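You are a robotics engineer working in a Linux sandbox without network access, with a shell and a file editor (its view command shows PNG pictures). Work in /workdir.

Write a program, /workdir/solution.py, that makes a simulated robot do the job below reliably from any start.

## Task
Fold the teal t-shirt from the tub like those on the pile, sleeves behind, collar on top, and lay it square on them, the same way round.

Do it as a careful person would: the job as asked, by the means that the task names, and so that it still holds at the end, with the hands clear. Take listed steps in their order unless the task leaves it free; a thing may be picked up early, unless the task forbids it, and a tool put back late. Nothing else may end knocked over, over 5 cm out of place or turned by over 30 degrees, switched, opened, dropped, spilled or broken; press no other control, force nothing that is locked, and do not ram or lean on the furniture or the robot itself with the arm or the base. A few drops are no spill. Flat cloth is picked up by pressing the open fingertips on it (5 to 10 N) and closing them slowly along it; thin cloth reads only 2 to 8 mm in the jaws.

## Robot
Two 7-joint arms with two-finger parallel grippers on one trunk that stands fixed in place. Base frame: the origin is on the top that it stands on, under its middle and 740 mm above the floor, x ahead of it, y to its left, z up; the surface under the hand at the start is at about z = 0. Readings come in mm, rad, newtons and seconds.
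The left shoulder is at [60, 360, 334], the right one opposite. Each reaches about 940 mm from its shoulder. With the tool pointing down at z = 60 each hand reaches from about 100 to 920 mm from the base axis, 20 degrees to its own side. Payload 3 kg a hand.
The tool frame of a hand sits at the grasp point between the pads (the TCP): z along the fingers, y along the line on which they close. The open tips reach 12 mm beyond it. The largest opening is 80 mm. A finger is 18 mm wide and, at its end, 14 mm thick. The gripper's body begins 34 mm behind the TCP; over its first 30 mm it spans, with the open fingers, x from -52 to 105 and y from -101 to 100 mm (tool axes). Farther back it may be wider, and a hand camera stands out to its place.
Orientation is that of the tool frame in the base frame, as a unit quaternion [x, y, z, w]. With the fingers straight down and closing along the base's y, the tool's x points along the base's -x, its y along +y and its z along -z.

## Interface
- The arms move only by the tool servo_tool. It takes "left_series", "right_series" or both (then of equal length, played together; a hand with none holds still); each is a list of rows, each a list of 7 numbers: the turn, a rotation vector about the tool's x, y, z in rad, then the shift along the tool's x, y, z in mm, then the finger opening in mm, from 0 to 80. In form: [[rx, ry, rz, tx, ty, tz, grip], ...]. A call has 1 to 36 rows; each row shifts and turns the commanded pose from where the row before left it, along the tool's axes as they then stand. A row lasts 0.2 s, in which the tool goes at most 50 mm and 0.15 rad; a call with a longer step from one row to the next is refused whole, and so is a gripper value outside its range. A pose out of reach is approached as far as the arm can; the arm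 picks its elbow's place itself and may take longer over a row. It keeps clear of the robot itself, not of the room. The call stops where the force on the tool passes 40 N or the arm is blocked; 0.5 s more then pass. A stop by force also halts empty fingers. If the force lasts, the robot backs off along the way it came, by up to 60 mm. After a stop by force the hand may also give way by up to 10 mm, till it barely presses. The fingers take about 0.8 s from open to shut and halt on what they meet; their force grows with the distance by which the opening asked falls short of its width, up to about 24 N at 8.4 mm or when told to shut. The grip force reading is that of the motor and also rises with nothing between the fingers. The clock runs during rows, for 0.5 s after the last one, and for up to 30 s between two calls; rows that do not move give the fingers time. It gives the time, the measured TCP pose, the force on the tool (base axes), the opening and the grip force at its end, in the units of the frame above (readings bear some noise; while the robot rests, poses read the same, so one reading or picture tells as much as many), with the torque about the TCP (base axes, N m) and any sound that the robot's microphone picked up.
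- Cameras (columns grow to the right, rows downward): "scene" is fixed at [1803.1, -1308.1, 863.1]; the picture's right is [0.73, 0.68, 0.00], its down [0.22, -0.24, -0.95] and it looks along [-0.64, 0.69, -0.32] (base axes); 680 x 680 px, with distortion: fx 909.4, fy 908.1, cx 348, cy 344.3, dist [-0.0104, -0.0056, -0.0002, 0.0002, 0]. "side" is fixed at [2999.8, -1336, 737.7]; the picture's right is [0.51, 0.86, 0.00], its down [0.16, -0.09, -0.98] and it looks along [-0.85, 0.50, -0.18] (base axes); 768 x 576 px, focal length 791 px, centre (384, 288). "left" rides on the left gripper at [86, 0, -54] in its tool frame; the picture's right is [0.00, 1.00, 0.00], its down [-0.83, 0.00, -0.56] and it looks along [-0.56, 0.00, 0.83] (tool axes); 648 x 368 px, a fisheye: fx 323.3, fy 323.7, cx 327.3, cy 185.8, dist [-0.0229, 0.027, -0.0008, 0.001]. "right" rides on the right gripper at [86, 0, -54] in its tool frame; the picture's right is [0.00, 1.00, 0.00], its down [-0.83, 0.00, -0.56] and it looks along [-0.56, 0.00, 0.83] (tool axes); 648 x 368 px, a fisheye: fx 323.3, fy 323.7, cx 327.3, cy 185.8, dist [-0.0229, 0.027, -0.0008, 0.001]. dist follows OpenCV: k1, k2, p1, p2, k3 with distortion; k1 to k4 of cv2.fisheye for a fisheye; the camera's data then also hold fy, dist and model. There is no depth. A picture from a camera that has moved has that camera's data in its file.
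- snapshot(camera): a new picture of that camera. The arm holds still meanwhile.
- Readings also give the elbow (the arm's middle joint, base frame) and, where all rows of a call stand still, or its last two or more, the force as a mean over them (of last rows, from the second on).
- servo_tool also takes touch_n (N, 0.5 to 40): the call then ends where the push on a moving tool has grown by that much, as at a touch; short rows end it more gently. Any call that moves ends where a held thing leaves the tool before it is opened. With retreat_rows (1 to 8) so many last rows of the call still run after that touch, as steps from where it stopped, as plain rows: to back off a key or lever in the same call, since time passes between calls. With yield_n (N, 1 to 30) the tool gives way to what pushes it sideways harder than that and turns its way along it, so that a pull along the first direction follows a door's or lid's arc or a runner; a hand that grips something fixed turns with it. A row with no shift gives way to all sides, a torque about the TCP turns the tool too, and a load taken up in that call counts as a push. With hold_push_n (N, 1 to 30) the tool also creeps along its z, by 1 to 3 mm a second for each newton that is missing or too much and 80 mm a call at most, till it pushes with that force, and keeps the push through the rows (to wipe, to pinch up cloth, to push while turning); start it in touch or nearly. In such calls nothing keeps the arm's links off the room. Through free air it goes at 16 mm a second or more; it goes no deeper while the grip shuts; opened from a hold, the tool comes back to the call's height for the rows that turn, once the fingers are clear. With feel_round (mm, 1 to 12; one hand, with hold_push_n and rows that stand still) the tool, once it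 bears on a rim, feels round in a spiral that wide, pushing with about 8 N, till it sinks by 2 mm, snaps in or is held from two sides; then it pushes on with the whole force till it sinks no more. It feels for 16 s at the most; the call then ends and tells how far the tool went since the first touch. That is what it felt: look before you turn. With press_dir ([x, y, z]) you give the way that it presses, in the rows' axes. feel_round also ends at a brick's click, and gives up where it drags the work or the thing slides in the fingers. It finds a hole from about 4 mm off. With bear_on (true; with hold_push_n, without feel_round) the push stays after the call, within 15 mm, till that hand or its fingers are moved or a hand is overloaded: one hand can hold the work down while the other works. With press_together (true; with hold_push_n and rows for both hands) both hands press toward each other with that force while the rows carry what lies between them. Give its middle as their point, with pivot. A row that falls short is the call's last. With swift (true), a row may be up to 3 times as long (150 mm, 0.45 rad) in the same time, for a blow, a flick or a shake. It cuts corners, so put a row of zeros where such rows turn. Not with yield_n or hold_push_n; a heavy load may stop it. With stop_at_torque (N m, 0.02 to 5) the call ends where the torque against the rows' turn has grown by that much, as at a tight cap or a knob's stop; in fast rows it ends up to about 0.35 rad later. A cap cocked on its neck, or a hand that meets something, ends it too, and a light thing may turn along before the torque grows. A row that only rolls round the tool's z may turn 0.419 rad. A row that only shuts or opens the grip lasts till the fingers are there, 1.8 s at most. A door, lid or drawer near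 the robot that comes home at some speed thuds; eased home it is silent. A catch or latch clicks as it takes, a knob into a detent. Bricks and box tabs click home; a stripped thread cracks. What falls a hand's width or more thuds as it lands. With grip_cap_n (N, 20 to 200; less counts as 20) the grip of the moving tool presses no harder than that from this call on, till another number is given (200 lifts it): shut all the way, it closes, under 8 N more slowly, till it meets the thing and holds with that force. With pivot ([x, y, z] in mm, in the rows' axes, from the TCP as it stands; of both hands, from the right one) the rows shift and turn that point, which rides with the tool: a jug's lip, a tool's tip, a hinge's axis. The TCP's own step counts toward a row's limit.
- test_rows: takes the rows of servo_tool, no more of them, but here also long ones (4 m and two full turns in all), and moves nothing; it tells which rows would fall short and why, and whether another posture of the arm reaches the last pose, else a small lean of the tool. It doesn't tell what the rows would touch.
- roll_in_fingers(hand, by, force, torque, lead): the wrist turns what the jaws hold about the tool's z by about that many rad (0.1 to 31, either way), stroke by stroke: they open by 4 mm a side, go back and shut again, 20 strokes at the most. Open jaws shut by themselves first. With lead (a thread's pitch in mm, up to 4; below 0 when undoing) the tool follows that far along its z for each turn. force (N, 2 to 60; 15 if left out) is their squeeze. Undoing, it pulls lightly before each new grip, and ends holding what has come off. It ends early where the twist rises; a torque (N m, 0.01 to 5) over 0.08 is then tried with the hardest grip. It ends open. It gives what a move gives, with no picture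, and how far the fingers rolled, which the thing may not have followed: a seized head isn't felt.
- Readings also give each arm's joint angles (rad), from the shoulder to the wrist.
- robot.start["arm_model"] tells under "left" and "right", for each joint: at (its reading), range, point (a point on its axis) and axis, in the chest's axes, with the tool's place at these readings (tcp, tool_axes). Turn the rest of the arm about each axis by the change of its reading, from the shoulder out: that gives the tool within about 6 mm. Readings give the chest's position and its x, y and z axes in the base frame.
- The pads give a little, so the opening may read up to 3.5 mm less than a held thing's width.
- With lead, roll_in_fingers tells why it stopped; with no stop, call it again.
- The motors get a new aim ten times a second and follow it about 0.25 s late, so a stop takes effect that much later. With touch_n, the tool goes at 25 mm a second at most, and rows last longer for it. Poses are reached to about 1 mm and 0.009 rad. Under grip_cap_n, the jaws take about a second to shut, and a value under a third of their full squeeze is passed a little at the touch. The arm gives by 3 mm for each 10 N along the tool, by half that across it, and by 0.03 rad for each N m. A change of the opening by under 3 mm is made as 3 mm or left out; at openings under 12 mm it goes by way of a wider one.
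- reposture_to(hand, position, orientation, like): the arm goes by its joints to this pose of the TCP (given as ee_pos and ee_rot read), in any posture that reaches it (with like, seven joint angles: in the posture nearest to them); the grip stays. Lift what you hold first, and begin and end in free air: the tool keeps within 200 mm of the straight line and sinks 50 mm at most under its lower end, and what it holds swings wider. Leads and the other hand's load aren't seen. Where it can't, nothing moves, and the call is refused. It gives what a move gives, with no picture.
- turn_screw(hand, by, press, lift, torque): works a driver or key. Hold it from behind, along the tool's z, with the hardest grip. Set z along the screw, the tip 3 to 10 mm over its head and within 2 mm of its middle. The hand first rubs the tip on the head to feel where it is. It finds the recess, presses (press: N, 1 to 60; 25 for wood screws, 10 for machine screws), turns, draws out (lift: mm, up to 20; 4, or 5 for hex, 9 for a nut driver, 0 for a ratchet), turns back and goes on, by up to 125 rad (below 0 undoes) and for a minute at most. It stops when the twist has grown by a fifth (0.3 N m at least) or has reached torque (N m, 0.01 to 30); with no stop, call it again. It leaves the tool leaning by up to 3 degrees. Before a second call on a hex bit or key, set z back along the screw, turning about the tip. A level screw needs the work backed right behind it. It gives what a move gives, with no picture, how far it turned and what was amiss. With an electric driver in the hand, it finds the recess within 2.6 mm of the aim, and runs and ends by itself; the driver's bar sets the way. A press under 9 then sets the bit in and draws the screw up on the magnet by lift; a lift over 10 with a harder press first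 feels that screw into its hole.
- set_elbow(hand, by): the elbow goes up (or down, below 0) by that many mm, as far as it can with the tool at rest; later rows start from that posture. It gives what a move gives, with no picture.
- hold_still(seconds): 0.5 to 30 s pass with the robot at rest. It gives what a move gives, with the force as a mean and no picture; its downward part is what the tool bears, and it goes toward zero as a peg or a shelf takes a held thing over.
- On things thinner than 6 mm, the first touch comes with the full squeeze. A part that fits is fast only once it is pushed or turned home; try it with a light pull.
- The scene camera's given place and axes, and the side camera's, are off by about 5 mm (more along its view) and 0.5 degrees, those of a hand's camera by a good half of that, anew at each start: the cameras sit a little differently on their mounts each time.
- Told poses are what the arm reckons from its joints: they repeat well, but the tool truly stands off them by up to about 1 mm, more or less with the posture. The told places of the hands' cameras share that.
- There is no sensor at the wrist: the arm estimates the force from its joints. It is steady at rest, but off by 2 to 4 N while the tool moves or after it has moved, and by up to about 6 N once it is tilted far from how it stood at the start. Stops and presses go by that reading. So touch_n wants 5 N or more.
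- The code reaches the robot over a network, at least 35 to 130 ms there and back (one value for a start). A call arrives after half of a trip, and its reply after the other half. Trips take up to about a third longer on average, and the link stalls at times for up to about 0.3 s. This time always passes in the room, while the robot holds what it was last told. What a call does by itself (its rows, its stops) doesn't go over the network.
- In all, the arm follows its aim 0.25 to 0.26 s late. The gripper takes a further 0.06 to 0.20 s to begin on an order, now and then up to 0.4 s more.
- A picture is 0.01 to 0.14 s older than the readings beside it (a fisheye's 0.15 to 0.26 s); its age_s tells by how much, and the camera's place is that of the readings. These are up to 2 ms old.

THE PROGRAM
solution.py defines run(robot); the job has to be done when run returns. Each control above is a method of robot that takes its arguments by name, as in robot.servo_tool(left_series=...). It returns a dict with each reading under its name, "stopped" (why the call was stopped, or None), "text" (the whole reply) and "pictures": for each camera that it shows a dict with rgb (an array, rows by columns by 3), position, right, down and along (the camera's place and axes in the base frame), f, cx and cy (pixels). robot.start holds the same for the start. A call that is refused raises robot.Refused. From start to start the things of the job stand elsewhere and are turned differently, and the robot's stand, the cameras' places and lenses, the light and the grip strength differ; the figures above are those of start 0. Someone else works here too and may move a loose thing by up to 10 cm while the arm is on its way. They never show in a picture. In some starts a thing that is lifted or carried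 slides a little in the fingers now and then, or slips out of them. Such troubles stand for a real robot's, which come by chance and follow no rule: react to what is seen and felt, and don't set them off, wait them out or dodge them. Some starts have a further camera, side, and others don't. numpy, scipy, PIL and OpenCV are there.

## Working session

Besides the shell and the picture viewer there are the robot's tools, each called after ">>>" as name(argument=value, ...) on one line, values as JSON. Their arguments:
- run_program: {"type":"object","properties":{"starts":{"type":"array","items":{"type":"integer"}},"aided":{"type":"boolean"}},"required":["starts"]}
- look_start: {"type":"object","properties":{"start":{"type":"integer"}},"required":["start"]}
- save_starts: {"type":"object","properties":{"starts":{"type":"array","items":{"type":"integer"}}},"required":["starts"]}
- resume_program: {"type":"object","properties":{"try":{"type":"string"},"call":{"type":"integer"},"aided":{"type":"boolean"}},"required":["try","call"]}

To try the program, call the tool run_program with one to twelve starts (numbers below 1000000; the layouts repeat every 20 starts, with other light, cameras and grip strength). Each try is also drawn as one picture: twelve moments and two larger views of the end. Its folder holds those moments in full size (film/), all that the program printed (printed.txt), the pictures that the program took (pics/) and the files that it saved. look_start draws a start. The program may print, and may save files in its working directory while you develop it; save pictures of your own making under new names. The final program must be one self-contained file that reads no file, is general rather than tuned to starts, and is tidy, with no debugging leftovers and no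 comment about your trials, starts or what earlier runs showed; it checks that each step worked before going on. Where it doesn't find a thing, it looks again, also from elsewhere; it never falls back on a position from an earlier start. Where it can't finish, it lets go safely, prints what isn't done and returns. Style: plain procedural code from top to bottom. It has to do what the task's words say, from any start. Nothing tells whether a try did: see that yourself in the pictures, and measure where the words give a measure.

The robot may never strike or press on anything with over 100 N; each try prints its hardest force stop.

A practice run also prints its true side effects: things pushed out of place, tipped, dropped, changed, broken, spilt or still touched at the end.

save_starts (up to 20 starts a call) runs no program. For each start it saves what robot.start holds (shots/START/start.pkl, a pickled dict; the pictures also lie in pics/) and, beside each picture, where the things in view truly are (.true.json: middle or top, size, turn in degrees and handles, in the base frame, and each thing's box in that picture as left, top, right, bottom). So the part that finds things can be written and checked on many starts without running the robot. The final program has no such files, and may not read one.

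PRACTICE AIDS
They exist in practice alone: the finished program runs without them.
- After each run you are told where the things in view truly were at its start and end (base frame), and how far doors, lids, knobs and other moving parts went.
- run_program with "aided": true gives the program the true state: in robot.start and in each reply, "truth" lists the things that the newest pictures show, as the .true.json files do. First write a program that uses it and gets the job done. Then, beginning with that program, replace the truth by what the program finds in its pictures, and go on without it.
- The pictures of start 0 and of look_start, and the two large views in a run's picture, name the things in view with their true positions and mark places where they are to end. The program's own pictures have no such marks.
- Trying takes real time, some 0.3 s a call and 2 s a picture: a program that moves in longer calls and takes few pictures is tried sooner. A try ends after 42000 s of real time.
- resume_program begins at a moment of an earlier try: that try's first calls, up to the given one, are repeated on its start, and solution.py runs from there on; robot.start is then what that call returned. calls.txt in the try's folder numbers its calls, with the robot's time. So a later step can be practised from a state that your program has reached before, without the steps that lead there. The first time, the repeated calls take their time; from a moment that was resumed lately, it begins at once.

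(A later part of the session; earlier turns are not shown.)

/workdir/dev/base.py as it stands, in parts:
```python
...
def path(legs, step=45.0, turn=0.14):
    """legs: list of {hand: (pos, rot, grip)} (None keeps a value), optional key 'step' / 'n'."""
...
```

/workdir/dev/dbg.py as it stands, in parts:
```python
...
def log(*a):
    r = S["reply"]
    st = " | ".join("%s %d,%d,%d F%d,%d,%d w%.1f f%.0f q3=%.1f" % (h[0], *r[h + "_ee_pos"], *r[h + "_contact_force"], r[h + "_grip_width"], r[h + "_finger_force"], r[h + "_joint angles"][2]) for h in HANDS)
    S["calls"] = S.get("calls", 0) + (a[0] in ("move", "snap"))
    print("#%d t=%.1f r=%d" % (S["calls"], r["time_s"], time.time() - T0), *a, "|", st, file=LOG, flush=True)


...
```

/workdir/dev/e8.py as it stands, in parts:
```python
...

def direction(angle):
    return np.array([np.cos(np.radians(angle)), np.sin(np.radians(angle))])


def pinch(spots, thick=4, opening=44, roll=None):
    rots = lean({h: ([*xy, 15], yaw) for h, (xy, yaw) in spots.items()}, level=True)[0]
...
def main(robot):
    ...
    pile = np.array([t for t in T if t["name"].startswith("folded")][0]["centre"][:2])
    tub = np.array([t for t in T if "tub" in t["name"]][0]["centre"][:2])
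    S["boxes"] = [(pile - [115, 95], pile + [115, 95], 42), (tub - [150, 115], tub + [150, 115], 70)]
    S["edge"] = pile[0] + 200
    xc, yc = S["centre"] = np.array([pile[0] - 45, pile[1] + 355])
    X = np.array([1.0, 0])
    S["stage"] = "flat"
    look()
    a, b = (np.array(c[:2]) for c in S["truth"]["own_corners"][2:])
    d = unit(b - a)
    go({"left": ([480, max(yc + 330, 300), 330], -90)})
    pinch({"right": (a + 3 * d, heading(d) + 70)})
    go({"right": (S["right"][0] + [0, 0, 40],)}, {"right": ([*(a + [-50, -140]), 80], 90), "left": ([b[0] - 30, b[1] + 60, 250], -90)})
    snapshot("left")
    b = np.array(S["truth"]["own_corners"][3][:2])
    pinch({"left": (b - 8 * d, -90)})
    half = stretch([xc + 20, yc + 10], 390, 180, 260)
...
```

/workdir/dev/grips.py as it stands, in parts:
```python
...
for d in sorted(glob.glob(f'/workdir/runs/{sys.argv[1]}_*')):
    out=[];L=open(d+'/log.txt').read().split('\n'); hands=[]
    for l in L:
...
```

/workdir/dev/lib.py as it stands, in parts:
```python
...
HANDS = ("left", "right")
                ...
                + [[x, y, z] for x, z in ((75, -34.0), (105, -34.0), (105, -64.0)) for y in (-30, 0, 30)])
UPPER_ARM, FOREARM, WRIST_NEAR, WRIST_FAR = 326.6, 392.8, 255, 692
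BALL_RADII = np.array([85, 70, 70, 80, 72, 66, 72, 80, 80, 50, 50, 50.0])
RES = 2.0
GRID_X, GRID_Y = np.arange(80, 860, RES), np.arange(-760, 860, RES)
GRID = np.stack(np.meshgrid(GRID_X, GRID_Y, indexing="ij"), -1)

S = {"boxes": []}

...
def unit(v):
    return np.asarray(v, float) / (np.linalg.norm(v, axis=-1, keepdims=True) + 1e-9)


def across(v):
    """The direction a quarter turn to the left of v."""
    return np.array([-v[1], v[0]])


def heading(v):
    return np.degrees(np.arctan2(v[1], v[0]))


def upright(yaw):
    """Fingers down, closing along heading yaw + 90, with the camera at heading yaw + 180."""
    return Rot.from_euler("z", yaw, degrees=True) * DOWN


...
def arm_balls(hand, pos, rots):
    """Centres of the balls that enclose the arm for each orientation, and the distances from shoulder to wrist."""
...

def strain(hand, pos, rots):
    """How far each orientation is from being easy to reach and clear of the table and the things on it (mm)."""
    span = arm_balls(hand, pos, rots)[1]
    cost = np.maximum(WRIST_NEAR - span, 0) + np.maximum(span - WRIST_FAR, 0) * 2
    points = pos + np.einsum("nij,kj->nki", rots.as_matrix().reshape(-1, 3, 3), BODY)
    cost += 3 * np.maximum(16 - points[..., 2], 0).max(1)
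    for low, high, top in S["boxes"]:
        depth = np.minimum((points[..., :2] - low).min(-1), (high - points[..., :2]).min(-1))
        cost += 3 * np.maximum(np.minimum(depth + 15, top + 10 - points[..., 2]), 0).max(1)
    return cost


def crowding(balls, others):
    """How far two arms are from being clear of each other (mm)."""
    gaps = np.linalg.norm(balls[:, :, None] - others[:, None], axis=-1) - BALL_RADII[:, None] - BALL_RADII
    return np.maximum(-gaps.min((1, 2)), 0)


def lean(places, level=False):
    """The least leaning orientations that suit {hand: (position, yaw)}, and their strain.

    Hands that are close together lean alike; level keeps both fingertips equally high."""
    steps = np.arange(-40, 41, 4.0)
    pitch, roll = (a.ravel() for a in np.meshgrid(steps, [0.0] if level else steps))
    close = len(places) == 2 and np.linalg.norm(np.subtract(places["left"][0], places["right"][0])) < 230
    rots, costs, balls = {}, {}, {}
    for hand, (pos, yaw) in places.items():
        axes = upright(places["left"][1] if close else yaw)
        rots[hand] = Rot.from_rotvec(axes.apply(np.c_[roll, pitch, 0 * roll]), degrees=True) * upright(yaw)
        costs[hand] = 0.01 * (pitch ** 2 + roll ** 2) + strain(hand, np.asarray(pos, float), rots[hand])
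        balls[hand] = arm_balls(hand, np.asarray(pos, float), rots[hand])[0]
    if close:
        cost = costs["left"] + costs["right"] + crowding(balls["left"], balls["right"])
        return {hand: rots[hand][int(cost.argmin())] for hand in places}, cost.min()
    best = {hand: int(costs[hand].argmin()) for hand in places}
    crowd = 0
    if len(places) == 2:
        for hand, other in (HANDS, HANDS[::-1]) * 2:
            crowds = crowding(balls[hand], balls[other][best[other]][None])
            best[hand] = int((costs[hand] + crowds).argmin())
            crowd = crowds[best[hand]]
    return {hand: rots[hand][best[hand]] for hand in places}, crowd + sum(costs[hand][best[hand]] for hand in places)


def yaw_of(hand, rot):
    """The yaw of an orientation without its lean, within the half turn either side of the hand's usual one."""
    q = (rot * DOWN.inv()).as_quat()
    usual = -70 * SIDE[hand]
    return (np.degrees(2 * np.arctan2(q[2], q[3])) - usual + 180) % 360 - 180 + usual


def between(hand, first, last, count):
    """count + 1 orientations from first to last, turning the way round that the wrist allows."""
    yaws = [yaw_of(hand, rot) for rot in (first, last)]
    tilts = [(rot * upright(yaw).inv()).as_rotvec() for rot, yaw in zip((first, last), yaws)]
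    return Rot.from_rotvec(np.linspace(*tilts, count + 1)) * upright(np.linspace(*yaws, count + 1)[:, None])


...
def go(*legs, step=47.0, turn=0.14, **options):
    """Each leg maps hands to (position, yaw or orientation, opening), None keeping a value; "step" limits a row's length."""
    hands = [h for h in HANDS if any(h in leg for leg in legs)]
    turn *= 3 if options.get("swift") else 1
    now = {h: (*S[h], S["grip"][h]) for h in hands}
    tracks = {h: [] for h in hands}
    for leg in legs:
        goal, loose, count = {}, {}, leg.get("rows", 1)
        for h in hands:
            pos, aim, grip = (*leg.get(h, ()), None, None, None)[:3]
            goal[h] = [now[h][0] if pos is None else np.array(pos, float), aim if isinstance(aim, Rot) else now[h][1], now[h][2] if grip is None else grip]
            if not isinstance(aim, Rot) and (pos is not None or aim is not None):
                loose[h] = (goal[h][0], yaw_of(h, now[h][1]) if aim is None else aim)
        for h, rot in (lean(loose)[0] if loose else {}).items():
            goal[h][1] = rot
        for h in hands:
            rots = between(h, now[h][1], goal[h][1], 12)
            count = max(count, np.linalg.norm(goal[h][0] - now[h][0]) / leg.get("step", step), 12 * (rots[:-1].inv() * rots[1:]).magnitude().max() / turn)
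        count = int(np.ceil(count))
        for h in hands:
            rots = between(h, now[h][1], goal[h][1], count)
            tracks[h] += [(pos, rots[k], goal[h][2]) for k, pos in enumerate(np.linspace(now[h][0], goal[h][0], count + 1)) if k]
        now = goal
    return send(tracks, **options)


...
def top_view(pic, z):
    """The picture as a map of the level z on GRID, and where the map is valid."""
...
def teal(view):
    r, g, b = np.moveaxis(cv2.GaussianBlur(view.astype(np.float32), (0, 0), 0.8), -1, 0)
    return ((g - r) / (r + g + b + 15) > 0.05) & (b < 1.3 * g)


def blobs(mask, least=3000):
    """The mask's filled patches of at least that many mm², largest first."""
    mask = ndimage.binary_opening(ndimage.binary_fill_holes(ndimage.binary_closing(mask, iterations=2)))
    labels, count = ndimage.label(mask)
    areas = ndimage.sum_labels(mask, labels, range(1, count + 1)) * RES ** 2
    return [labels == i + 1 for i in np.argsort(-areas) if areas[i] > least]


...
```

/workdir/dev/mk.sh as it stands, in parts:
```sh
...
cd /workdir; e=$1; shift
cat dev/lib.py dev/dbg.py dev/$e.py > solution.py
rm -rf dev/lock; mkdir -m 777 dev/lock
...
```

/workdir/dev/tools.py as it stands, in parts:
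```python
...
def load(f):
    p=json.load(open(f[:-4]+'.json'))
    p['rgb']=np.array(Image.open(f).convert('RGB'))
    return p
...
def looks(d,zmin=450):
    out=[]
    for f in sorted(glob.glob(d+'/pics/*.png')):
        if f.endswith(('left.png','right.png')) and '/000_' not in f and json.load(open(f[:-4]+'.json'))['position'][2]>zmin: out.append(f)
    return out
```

View /tmp/m.png

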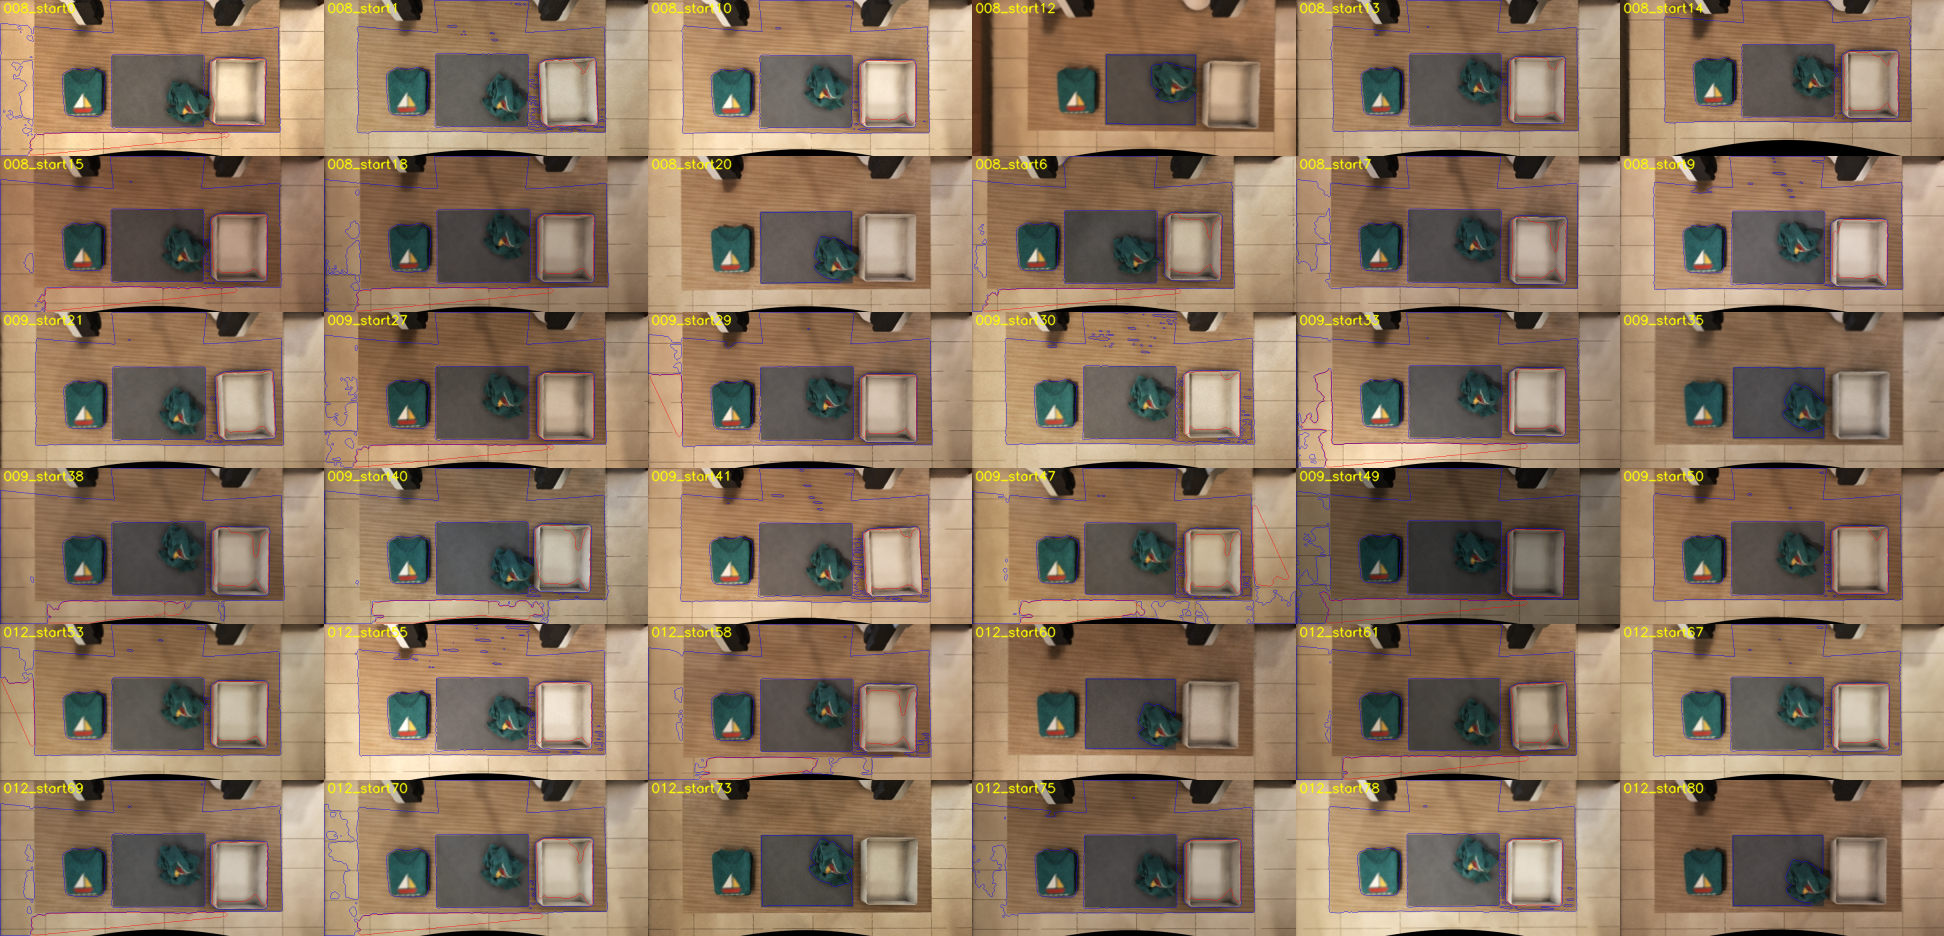

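```bash
cd /workdir; cp dev/lib.py dev/lib_v1.py; python3 - <<'E'
s=open('dev/lib.py').read()
a=s.index("def crowding("); b=s.index("def yaw_of(")
new='''def crowding(pos, rots, balls, other_pos, other_rots, other_balls):
    """How far one arm's candidate orientations are from being clear of the other arm (mm)."""
    gaps = np.linalg.norm(balls[:, :, None] - other_balls[:, None], axis=-1) - BALL_RADII[:, None] - BALL_RADII
    depth = -gaps.min((1, 2))
    mine, other = rots.as_matrix().reshape(-1, 3, 3), other_rots.as_matrix().reshape(-1, 3, 3)
    for shift, a, b in ((pos - other_pos, mine, other), (other_pos - pos, other, mine)):
        points = (shift + BACK @ a.transpose(0, 2, 1)) @ b
        depth = np.maximum(depth, 2 * np.minimum(points - [-53, -102, -130], [105, 102, -32] - points).min(-1).max(1))
    return np.maximum(depth, 0)


def lean(places, level=False):
    """The least leaning orientations that suit {hand: (position, yaw or fixed orientation)}, and their strain.

    level keeps both fingertips equally high."""
    steps = np.arange(-48, 49, 4.0)
    pitch, roll = (a.ravel() for a in np.meshgrid(steps, [0.0] if level else steps[2:-2]))
    arms, costs = {}, {}
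    for hand, (pos, aim) in places.items():
        pos, fixed = np.asarray(pos, float), isinstance(aim, Rot)
        rots = Rot.concatenate([aim]) if fixed else upright(aim) * Rot.from_rotvec(np.c_[roll, pitch, 0 * roll], degrees=True)
        balls, span = arm_balls(hand, pos, rots)
        arms[hand] = (pos, rots, balls)
        costs[hand] = np.zeros(1) if fixed else 0.01 * (pitch ** 2 + roll ** 2) + strain(pos, rots, span)
    best, crowd = {hand: int(costs[hand].argmin()) for hand in places}, 0
    if len(places) == 2:
        for hand, other, weight in ((*HANDS, 0.15), (*HANDS[::-1], 1), (*HANDS, 1), (*HANDS[::-1], 1)):
            pos, rots, balls = arms[other]
            crowds = crowding(*arms[hand], pos, rots[best[other]], balls[best[other]][None])
            best[hand] = int((costs[hand] + weight * crowds).argmin())
            crowd = crowds[best[hand]]
            if not crowd and weight == 1:
                break
    return {hand: arms[hand][1][best[hand]] for hand in places}, crowd + sum(costs[hand][best[hand]] for hand in places)


'''
s=s[:a]+new+s[b:]
s=s.replace('''def strain(hand, pos, rots):''','''def strain(pos, rots, span):''').replace('''    span = arm_balls(hand, pos, rots)[1]
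''','')
s=s.replace('''for low, high, top in S["boxes"]:''','''for low, high, top in S["boxes"].values():''').replace('S = {"boxes": []}','S = {"boxes": {}}')
s=s.replace("UPPER_ARM, FOREARM,","BACK = np.array([[-52.0, y, z] for y in (-100, -50, 0, 50, 100) for z in (-34, -80, -125)])\nUPPER_ARM, FOREARM,")
old=s[s.index("    now = {h: (*S[h], S[\"grip\"][h]) for h in hands}"):s.index("        for h in hands:\n            rots = between(h, now[h][1], goal[h][1], 12)")]
s=s.replace(old,'''    now = {h: (*S[h], S["grip"][h]) for h in HANDS}
    tracks = {h: [] for h in hands}
    for leg in legs:
        goal, count = {}, leg.get("rows", 1)
        for h in HANDS:
            pos, aim, grip = (*leg.get(h, ()), None, None, None)[:3]
            if aim is None:
                aim = now[h][1] if pos is None else yaw_of(h, now[h][1])
            goal[h] = [now[h][0] if pos is None else np.array(pos, float), aim, now[h][2] if grip is None else grip]
        for h, rot in lean({h: goal[h][:2] for h in HANDS})[0].items():
            goal[h][1] = rot
''')
open('dev/lib.py','w').write(s)
E
cat > dev/see.py <<'E'


def hull_of(mask):
    corners = cv2.convexHull(np.argwhere(mask)[:, ::-1].astype(np.int32))
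    return cv2.fillConvexPoly(np.zeros(mask.shape, np.uint8), corners, 1) > 0


def squareness(mask):
    """The share of its enclosing rectangle that a patch's hull fills."""
    size = cv2.minAreaRect(GRID[mask].astype(np.float32))[1]
    return hull_of(mask).sum() * RES ** 2 / ((size[0] + RES) * (size[1] + RES))


def bounds(mask):
    return GRID[mask].min(0), GRID[mask].max(0)


def find_things(pic):
    """The mat's far edge, the tub, the pile and the loose shirt, or None if one of them isn't seen."""
    view, valid = top_view(pic, 0.0)
    smooth = cv2.GaussianBlur(view.astype(np.float32), (0, 0), 1.5) + 4
    red, _, blue = np.moveaxis(smooth / np.median(smooth[valid & (GRID[..., 0] < 300) & (abs(GRID[..., 1]) < 450)], axis=0), -1, 0)
    mats = blobs(valid & (red < 0.72 * blue) & (red < 0.9), 100000)
    shirts = sorted(blobs(teal(view) & valid, 15000), key=squareness)
    if not mats or len(shirts) != 2 or squareness(shirts[1]) < 0.88:
        return None
    rows = GRID_X[mats[0].sum(1) * RES > 200]
    beside = (GRID[..., 0] > rows[0] - 30) & (GRID[..., 0] < rows[-1]) & ~hull_of(shirts[1])
    tubs = blobs(ndimage.binary_opening(valid & beside & (blue > 1.3) & (red > 0.9), iterations=2), 25000)
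    if not tubs:
        return None
    middle = GRID[mats[0]].mean(0)
    return rows[-1], min(tubs, key=lambda tub: np.linalg.norm(GRID[tub].mean(0) - middle)), shirts[1], shirts[0]


def tips(mask):
    """The near and the far one of the two tips that lie farthest apart, roughly ahead of each other."""
    hull = cv2.convexHull(GRID[mask].astype(np.float32))[:, 0]
    spans = hull[None] - hull[:, None]
    ahead = abs(np.degrees(np.arctan2(spans[..., 1], spans[..., 0])) - 20) < 35
    near, far = np.unravel_index(np.argmax(np.linalg.norm(spans, axis=-1) * ahead), ahead.shape)
    return hull[near].astype(float), hull[far].astype(float)
E
cat > /tmp/t.py <<'E'
import sys; sys.path.insert(0,'dev')
from tools import *
exec(open('dev/see.py').read())
ims=[];lab=[]
for d in sorted(glob.glob('runs/009_*')+glob.glob('runs/008_*')+glob.glob('runs/012_*')):
    f=looks(d,600)[0]; edge,tub,pile,heap=find_things(load(f))
    c=load(f)['position']
    t=[l for l in open(d+'/log.txt') if 'truth' in l][0]; t=eval(t[t.index('{'):]); N,F=np.array(t['own_corners'])[2:,:2]
    n,fa=tips(heap); a=unit(F-N); M=np.array([a,across(a)])
    print(d[9:],round(edge-c[0]),*[(b-c[:2]).round().astype(int) for b in bounds(tub)],'%.2f %.2f'%(squareness(pile),squareness(heap)),(M@(n-N)).round(),(M@(fa-F)).round(),round(heading(a)))
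E
python3 /tmp/t.py
```

```text
start0 182 [-156  267] [176 543] 0.92 0.80 [-17.  -6.] [13. 74.] 23
start1 178 [-158  292] [176 584] 0.92 0.80 [-20.  -6.] [12. 81.] 3
start10 183 [-147  276] [181 554] 0.93 0.80 [-13.  -6.] [17. 76.] 14
start12 173 [-145  271] [171 557] 0.93 0.81 [-18.  -2.] [13. 33.] 42
start13 173 [-163  281] [165 559] 0.92 0.80 [-21.   2.] [ 8. 85.] 13
start14 177 [-141  282] [175 554] 0.93 0.80 [-18.  -5.] [13. 78.] 22
start15 173 [-157  272] [171 550] 0.93 0.80 [-24.  -7.] [ 5. 78.] 14
start18 176 [-156  285] [168 565] 0.93 0.81 [-21.   1.] [ 9. 91.] 9
start20 184 [-160  275] [176 555] 0.92 0.80 [-14.  -5.] [18. 80.] 23
start6 187 [-155  278] [181 554] 0.92 0.80 [-16.  -7.] [18. 23.] 45
start7 177 [-145  291] [175 565] 0.92 0.80 [-21.  -2.] [12. 78.] 17
start9 185 [-129  275] [183 551] 0.93 0.80 [-14.  -9.] [18. 79.] 31
start21 182 [-156  292] [180 584] 0.92 0.80 [-14.  -2.] [19. 85.] 3
start27 181 [-145  280] [179 558] 0.92 0.80 [-17.  -5.] [13. 80.] 17
start29 186 [-134  274] [184 552] 0.93 0.80 [-15.  -4.] [17. 87.] 31
start30 178 [-152  269] [176 549] 0.93 0.80 [-21.  -6.] [10. 78.] 14
start33 174 [-166  276] [170 558] 0.93 0.80 [-23.   2.] [ 8. 85.] 13
start35 181 [-153  278] [179 560] 0.92 0.80 [-18.  -1.] [19. 83.] 14
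start38 180 [-152  275] [178 555] 0.93 0.80 [-20.  -5.] [10. 86.] 9
start40 176 [-166  263] [170 545] 0.93 0.81 [-22.  -4.] [12. 81.] 23
start41 186 [-150  286] [184 580] 0.93 0.80 [-14.  -2.] [20. 77.] 3
start47 176 [-144  275] [174 551] 0.92 0.80 [-17.  -3.] [12. 78.] 17
start49 176 [-142  266] [174 550] 0.92 0.80 [-22.  -4.] [12. 85.] 31
start50 177 [-155  272] [175 550] 0.93 0.80 [-21.  -4.] [10. 78.] 14
start53 174 [-164  269] [166 549] 0.92 0.81 [-21.  -6.] [ 8. 77.] 13
start55 176 [-156  274] [172 548] 0.93 0.80 [-23.  -4.] [ 8. 81.] 14
start58 181 [-147  271] [179 553] 0.92 0.80 [-16.  -4.] [16. 82.] 9
start60 176 [-162  266] [174 546] 0.92 0.80 [-21.  -0.] [ 9. 80.] 23
start61 178 [-158  284] [176 572] 0.92 0.80 [-18.  -6.] [12. 79.] 3
start67 174 [-150  277] [172 555] 0.92 0.80 [-24.  -7.] [ 8. 77.] 17
start69 180 [-140  265] [178 555] 0.92 0.80 [-19.  -6.] [14. 84.] 31
start70 181 [-155  270] [177 554] 0.93 0.80 [-19.  -4.] [15. 81.] 14
start73 181 [-163  273] [175 559] 0.92 0.80 [-20.  -1.] [15. 86.] 13
start75 184 [-150  277] [182 559] 0.92 0.80 [-15.  -6.] [18. 81.] 14
start78 174 [-152  263] [172 541] 0.93 0.80 [-23.  -9.] [ 9. 77.] 9
start80 179 [-163  270] [167 544] 0.92 0.80 [-18.  -5.] [13. 78.] 23
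```

```bash
cd /workdir; python3 - <<'E'
s=open('dev/see.py').read()
a=s.index("def tips(")
s=s[:a]+'''def extreme(mask, way):
    points = GRID[mask]
    reach = points @ unit(way)
    return points[reach > reach.max() - 2].mean(0)


def long_axis(mask):
    """The heading of the patch's longest extent that runs away from the right arm."""
    return max(range(5, 71, 2), key=lambda angle: np.ptp(GRID[mask] @ direction(angle)))
'''
open('dev/see.py','w').write(s)
s=open('dev/lib.py').read()
s=s.replace('''def upright(yaw):''','''def direction(angle):
    return np.array([np.cos(np.radians(angle)), np.sin(np.radians(angle))])


def upright(yaw):''')
open('dev/lib.py','w').write(s)
s=open('/tmp/t.py').read()
s=s.replace("n,fa=tips(heap);","ax=long_axis(heap); n,fa=extreme(heap,-direction(ax-5)),extreme(heap,direction(ax-38));")
s=s.replace("print(d[9:],round(edge-c[0]),*[(b-c[:2]).round().astype(int) for b in bounds(tub)],'%.2f %.2f'%(squareness(pile),squareness(heap)),","print(d[14:],ax-round(heading(a)),").replace("round(heading(a)))\n","end=' | ')\n")
open('/tmp/t.py','w').write(s)
E
python3 /tmp/t.py
```

```text
0 18 [-15.  -7.] [15.  6.] | 1 20 [-20.  -4.] [14.  7.] | 10 19 [-12.  -6.] [17.  6.] | 12 19 [-18.   0.] [11. 11.] | 13 20 [-20.   1.] [ 9. 12.] | 14 19 [-18.  -5.] [13.  9.] | 15 21 [-23.  -7.] [5. 5.] | 18 20 [-21.   4.] [11. 17.] | 20 20 [-13.  -6.] [20.  9.] | 6 20 [-15.  -6.] [17.  7.] | 7 18 [-20.  -1.] [11.  8.] | 9 20 [-14.  -6.] [18.  5.] | 21 20 [-13.  -1.] [18. 11.] | 27 20 [-17.  -4.] [13.  8.] | 29 22 [-14.  -3.] [20. 11.] | 30 19 [-20.  -6.] [11.  6.] | 33 20 [-22.   2.] [ 9. 13.] | 35 19 [-16.  -1.] [18. 10.] | 38 22 [-20.  -2.] [13. 14.] | 40 20 [-21.  -5.] [14. 10.] | 41 18 [-13.  -4.] [20.  7.] | 47 20 [-15.  -6.] [13.  6.] | 49 20 [-22.  -0.]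 [12. 10.] | 50 19 [-19.  -4.] [10.  8.] | 53 20 [-21.  -4.] [9. 9.] | 55 19 [-21.  -4.] [9. 8.] | 58 20 [-15.  -3.] [17. 12.] | 60 18 [-19.  -2.] [11. 10.] | 61 20 [-18.  -4.] [12.  5.] | 67 20 [-23.  -7.] [7. 4.] | 69 22 [-19.  -3.] [14. 10.] | 70 21 [-17.  -5.] [14. 10.] | 73 20 [-18.  -1.] [15. 12.] | 75 21 [-14.  -4.] [18.  7.] | 78 20 [-22.  -8.] [9. 5.] | 80 20 [-17.  -7.] [14. 10.] | 
```

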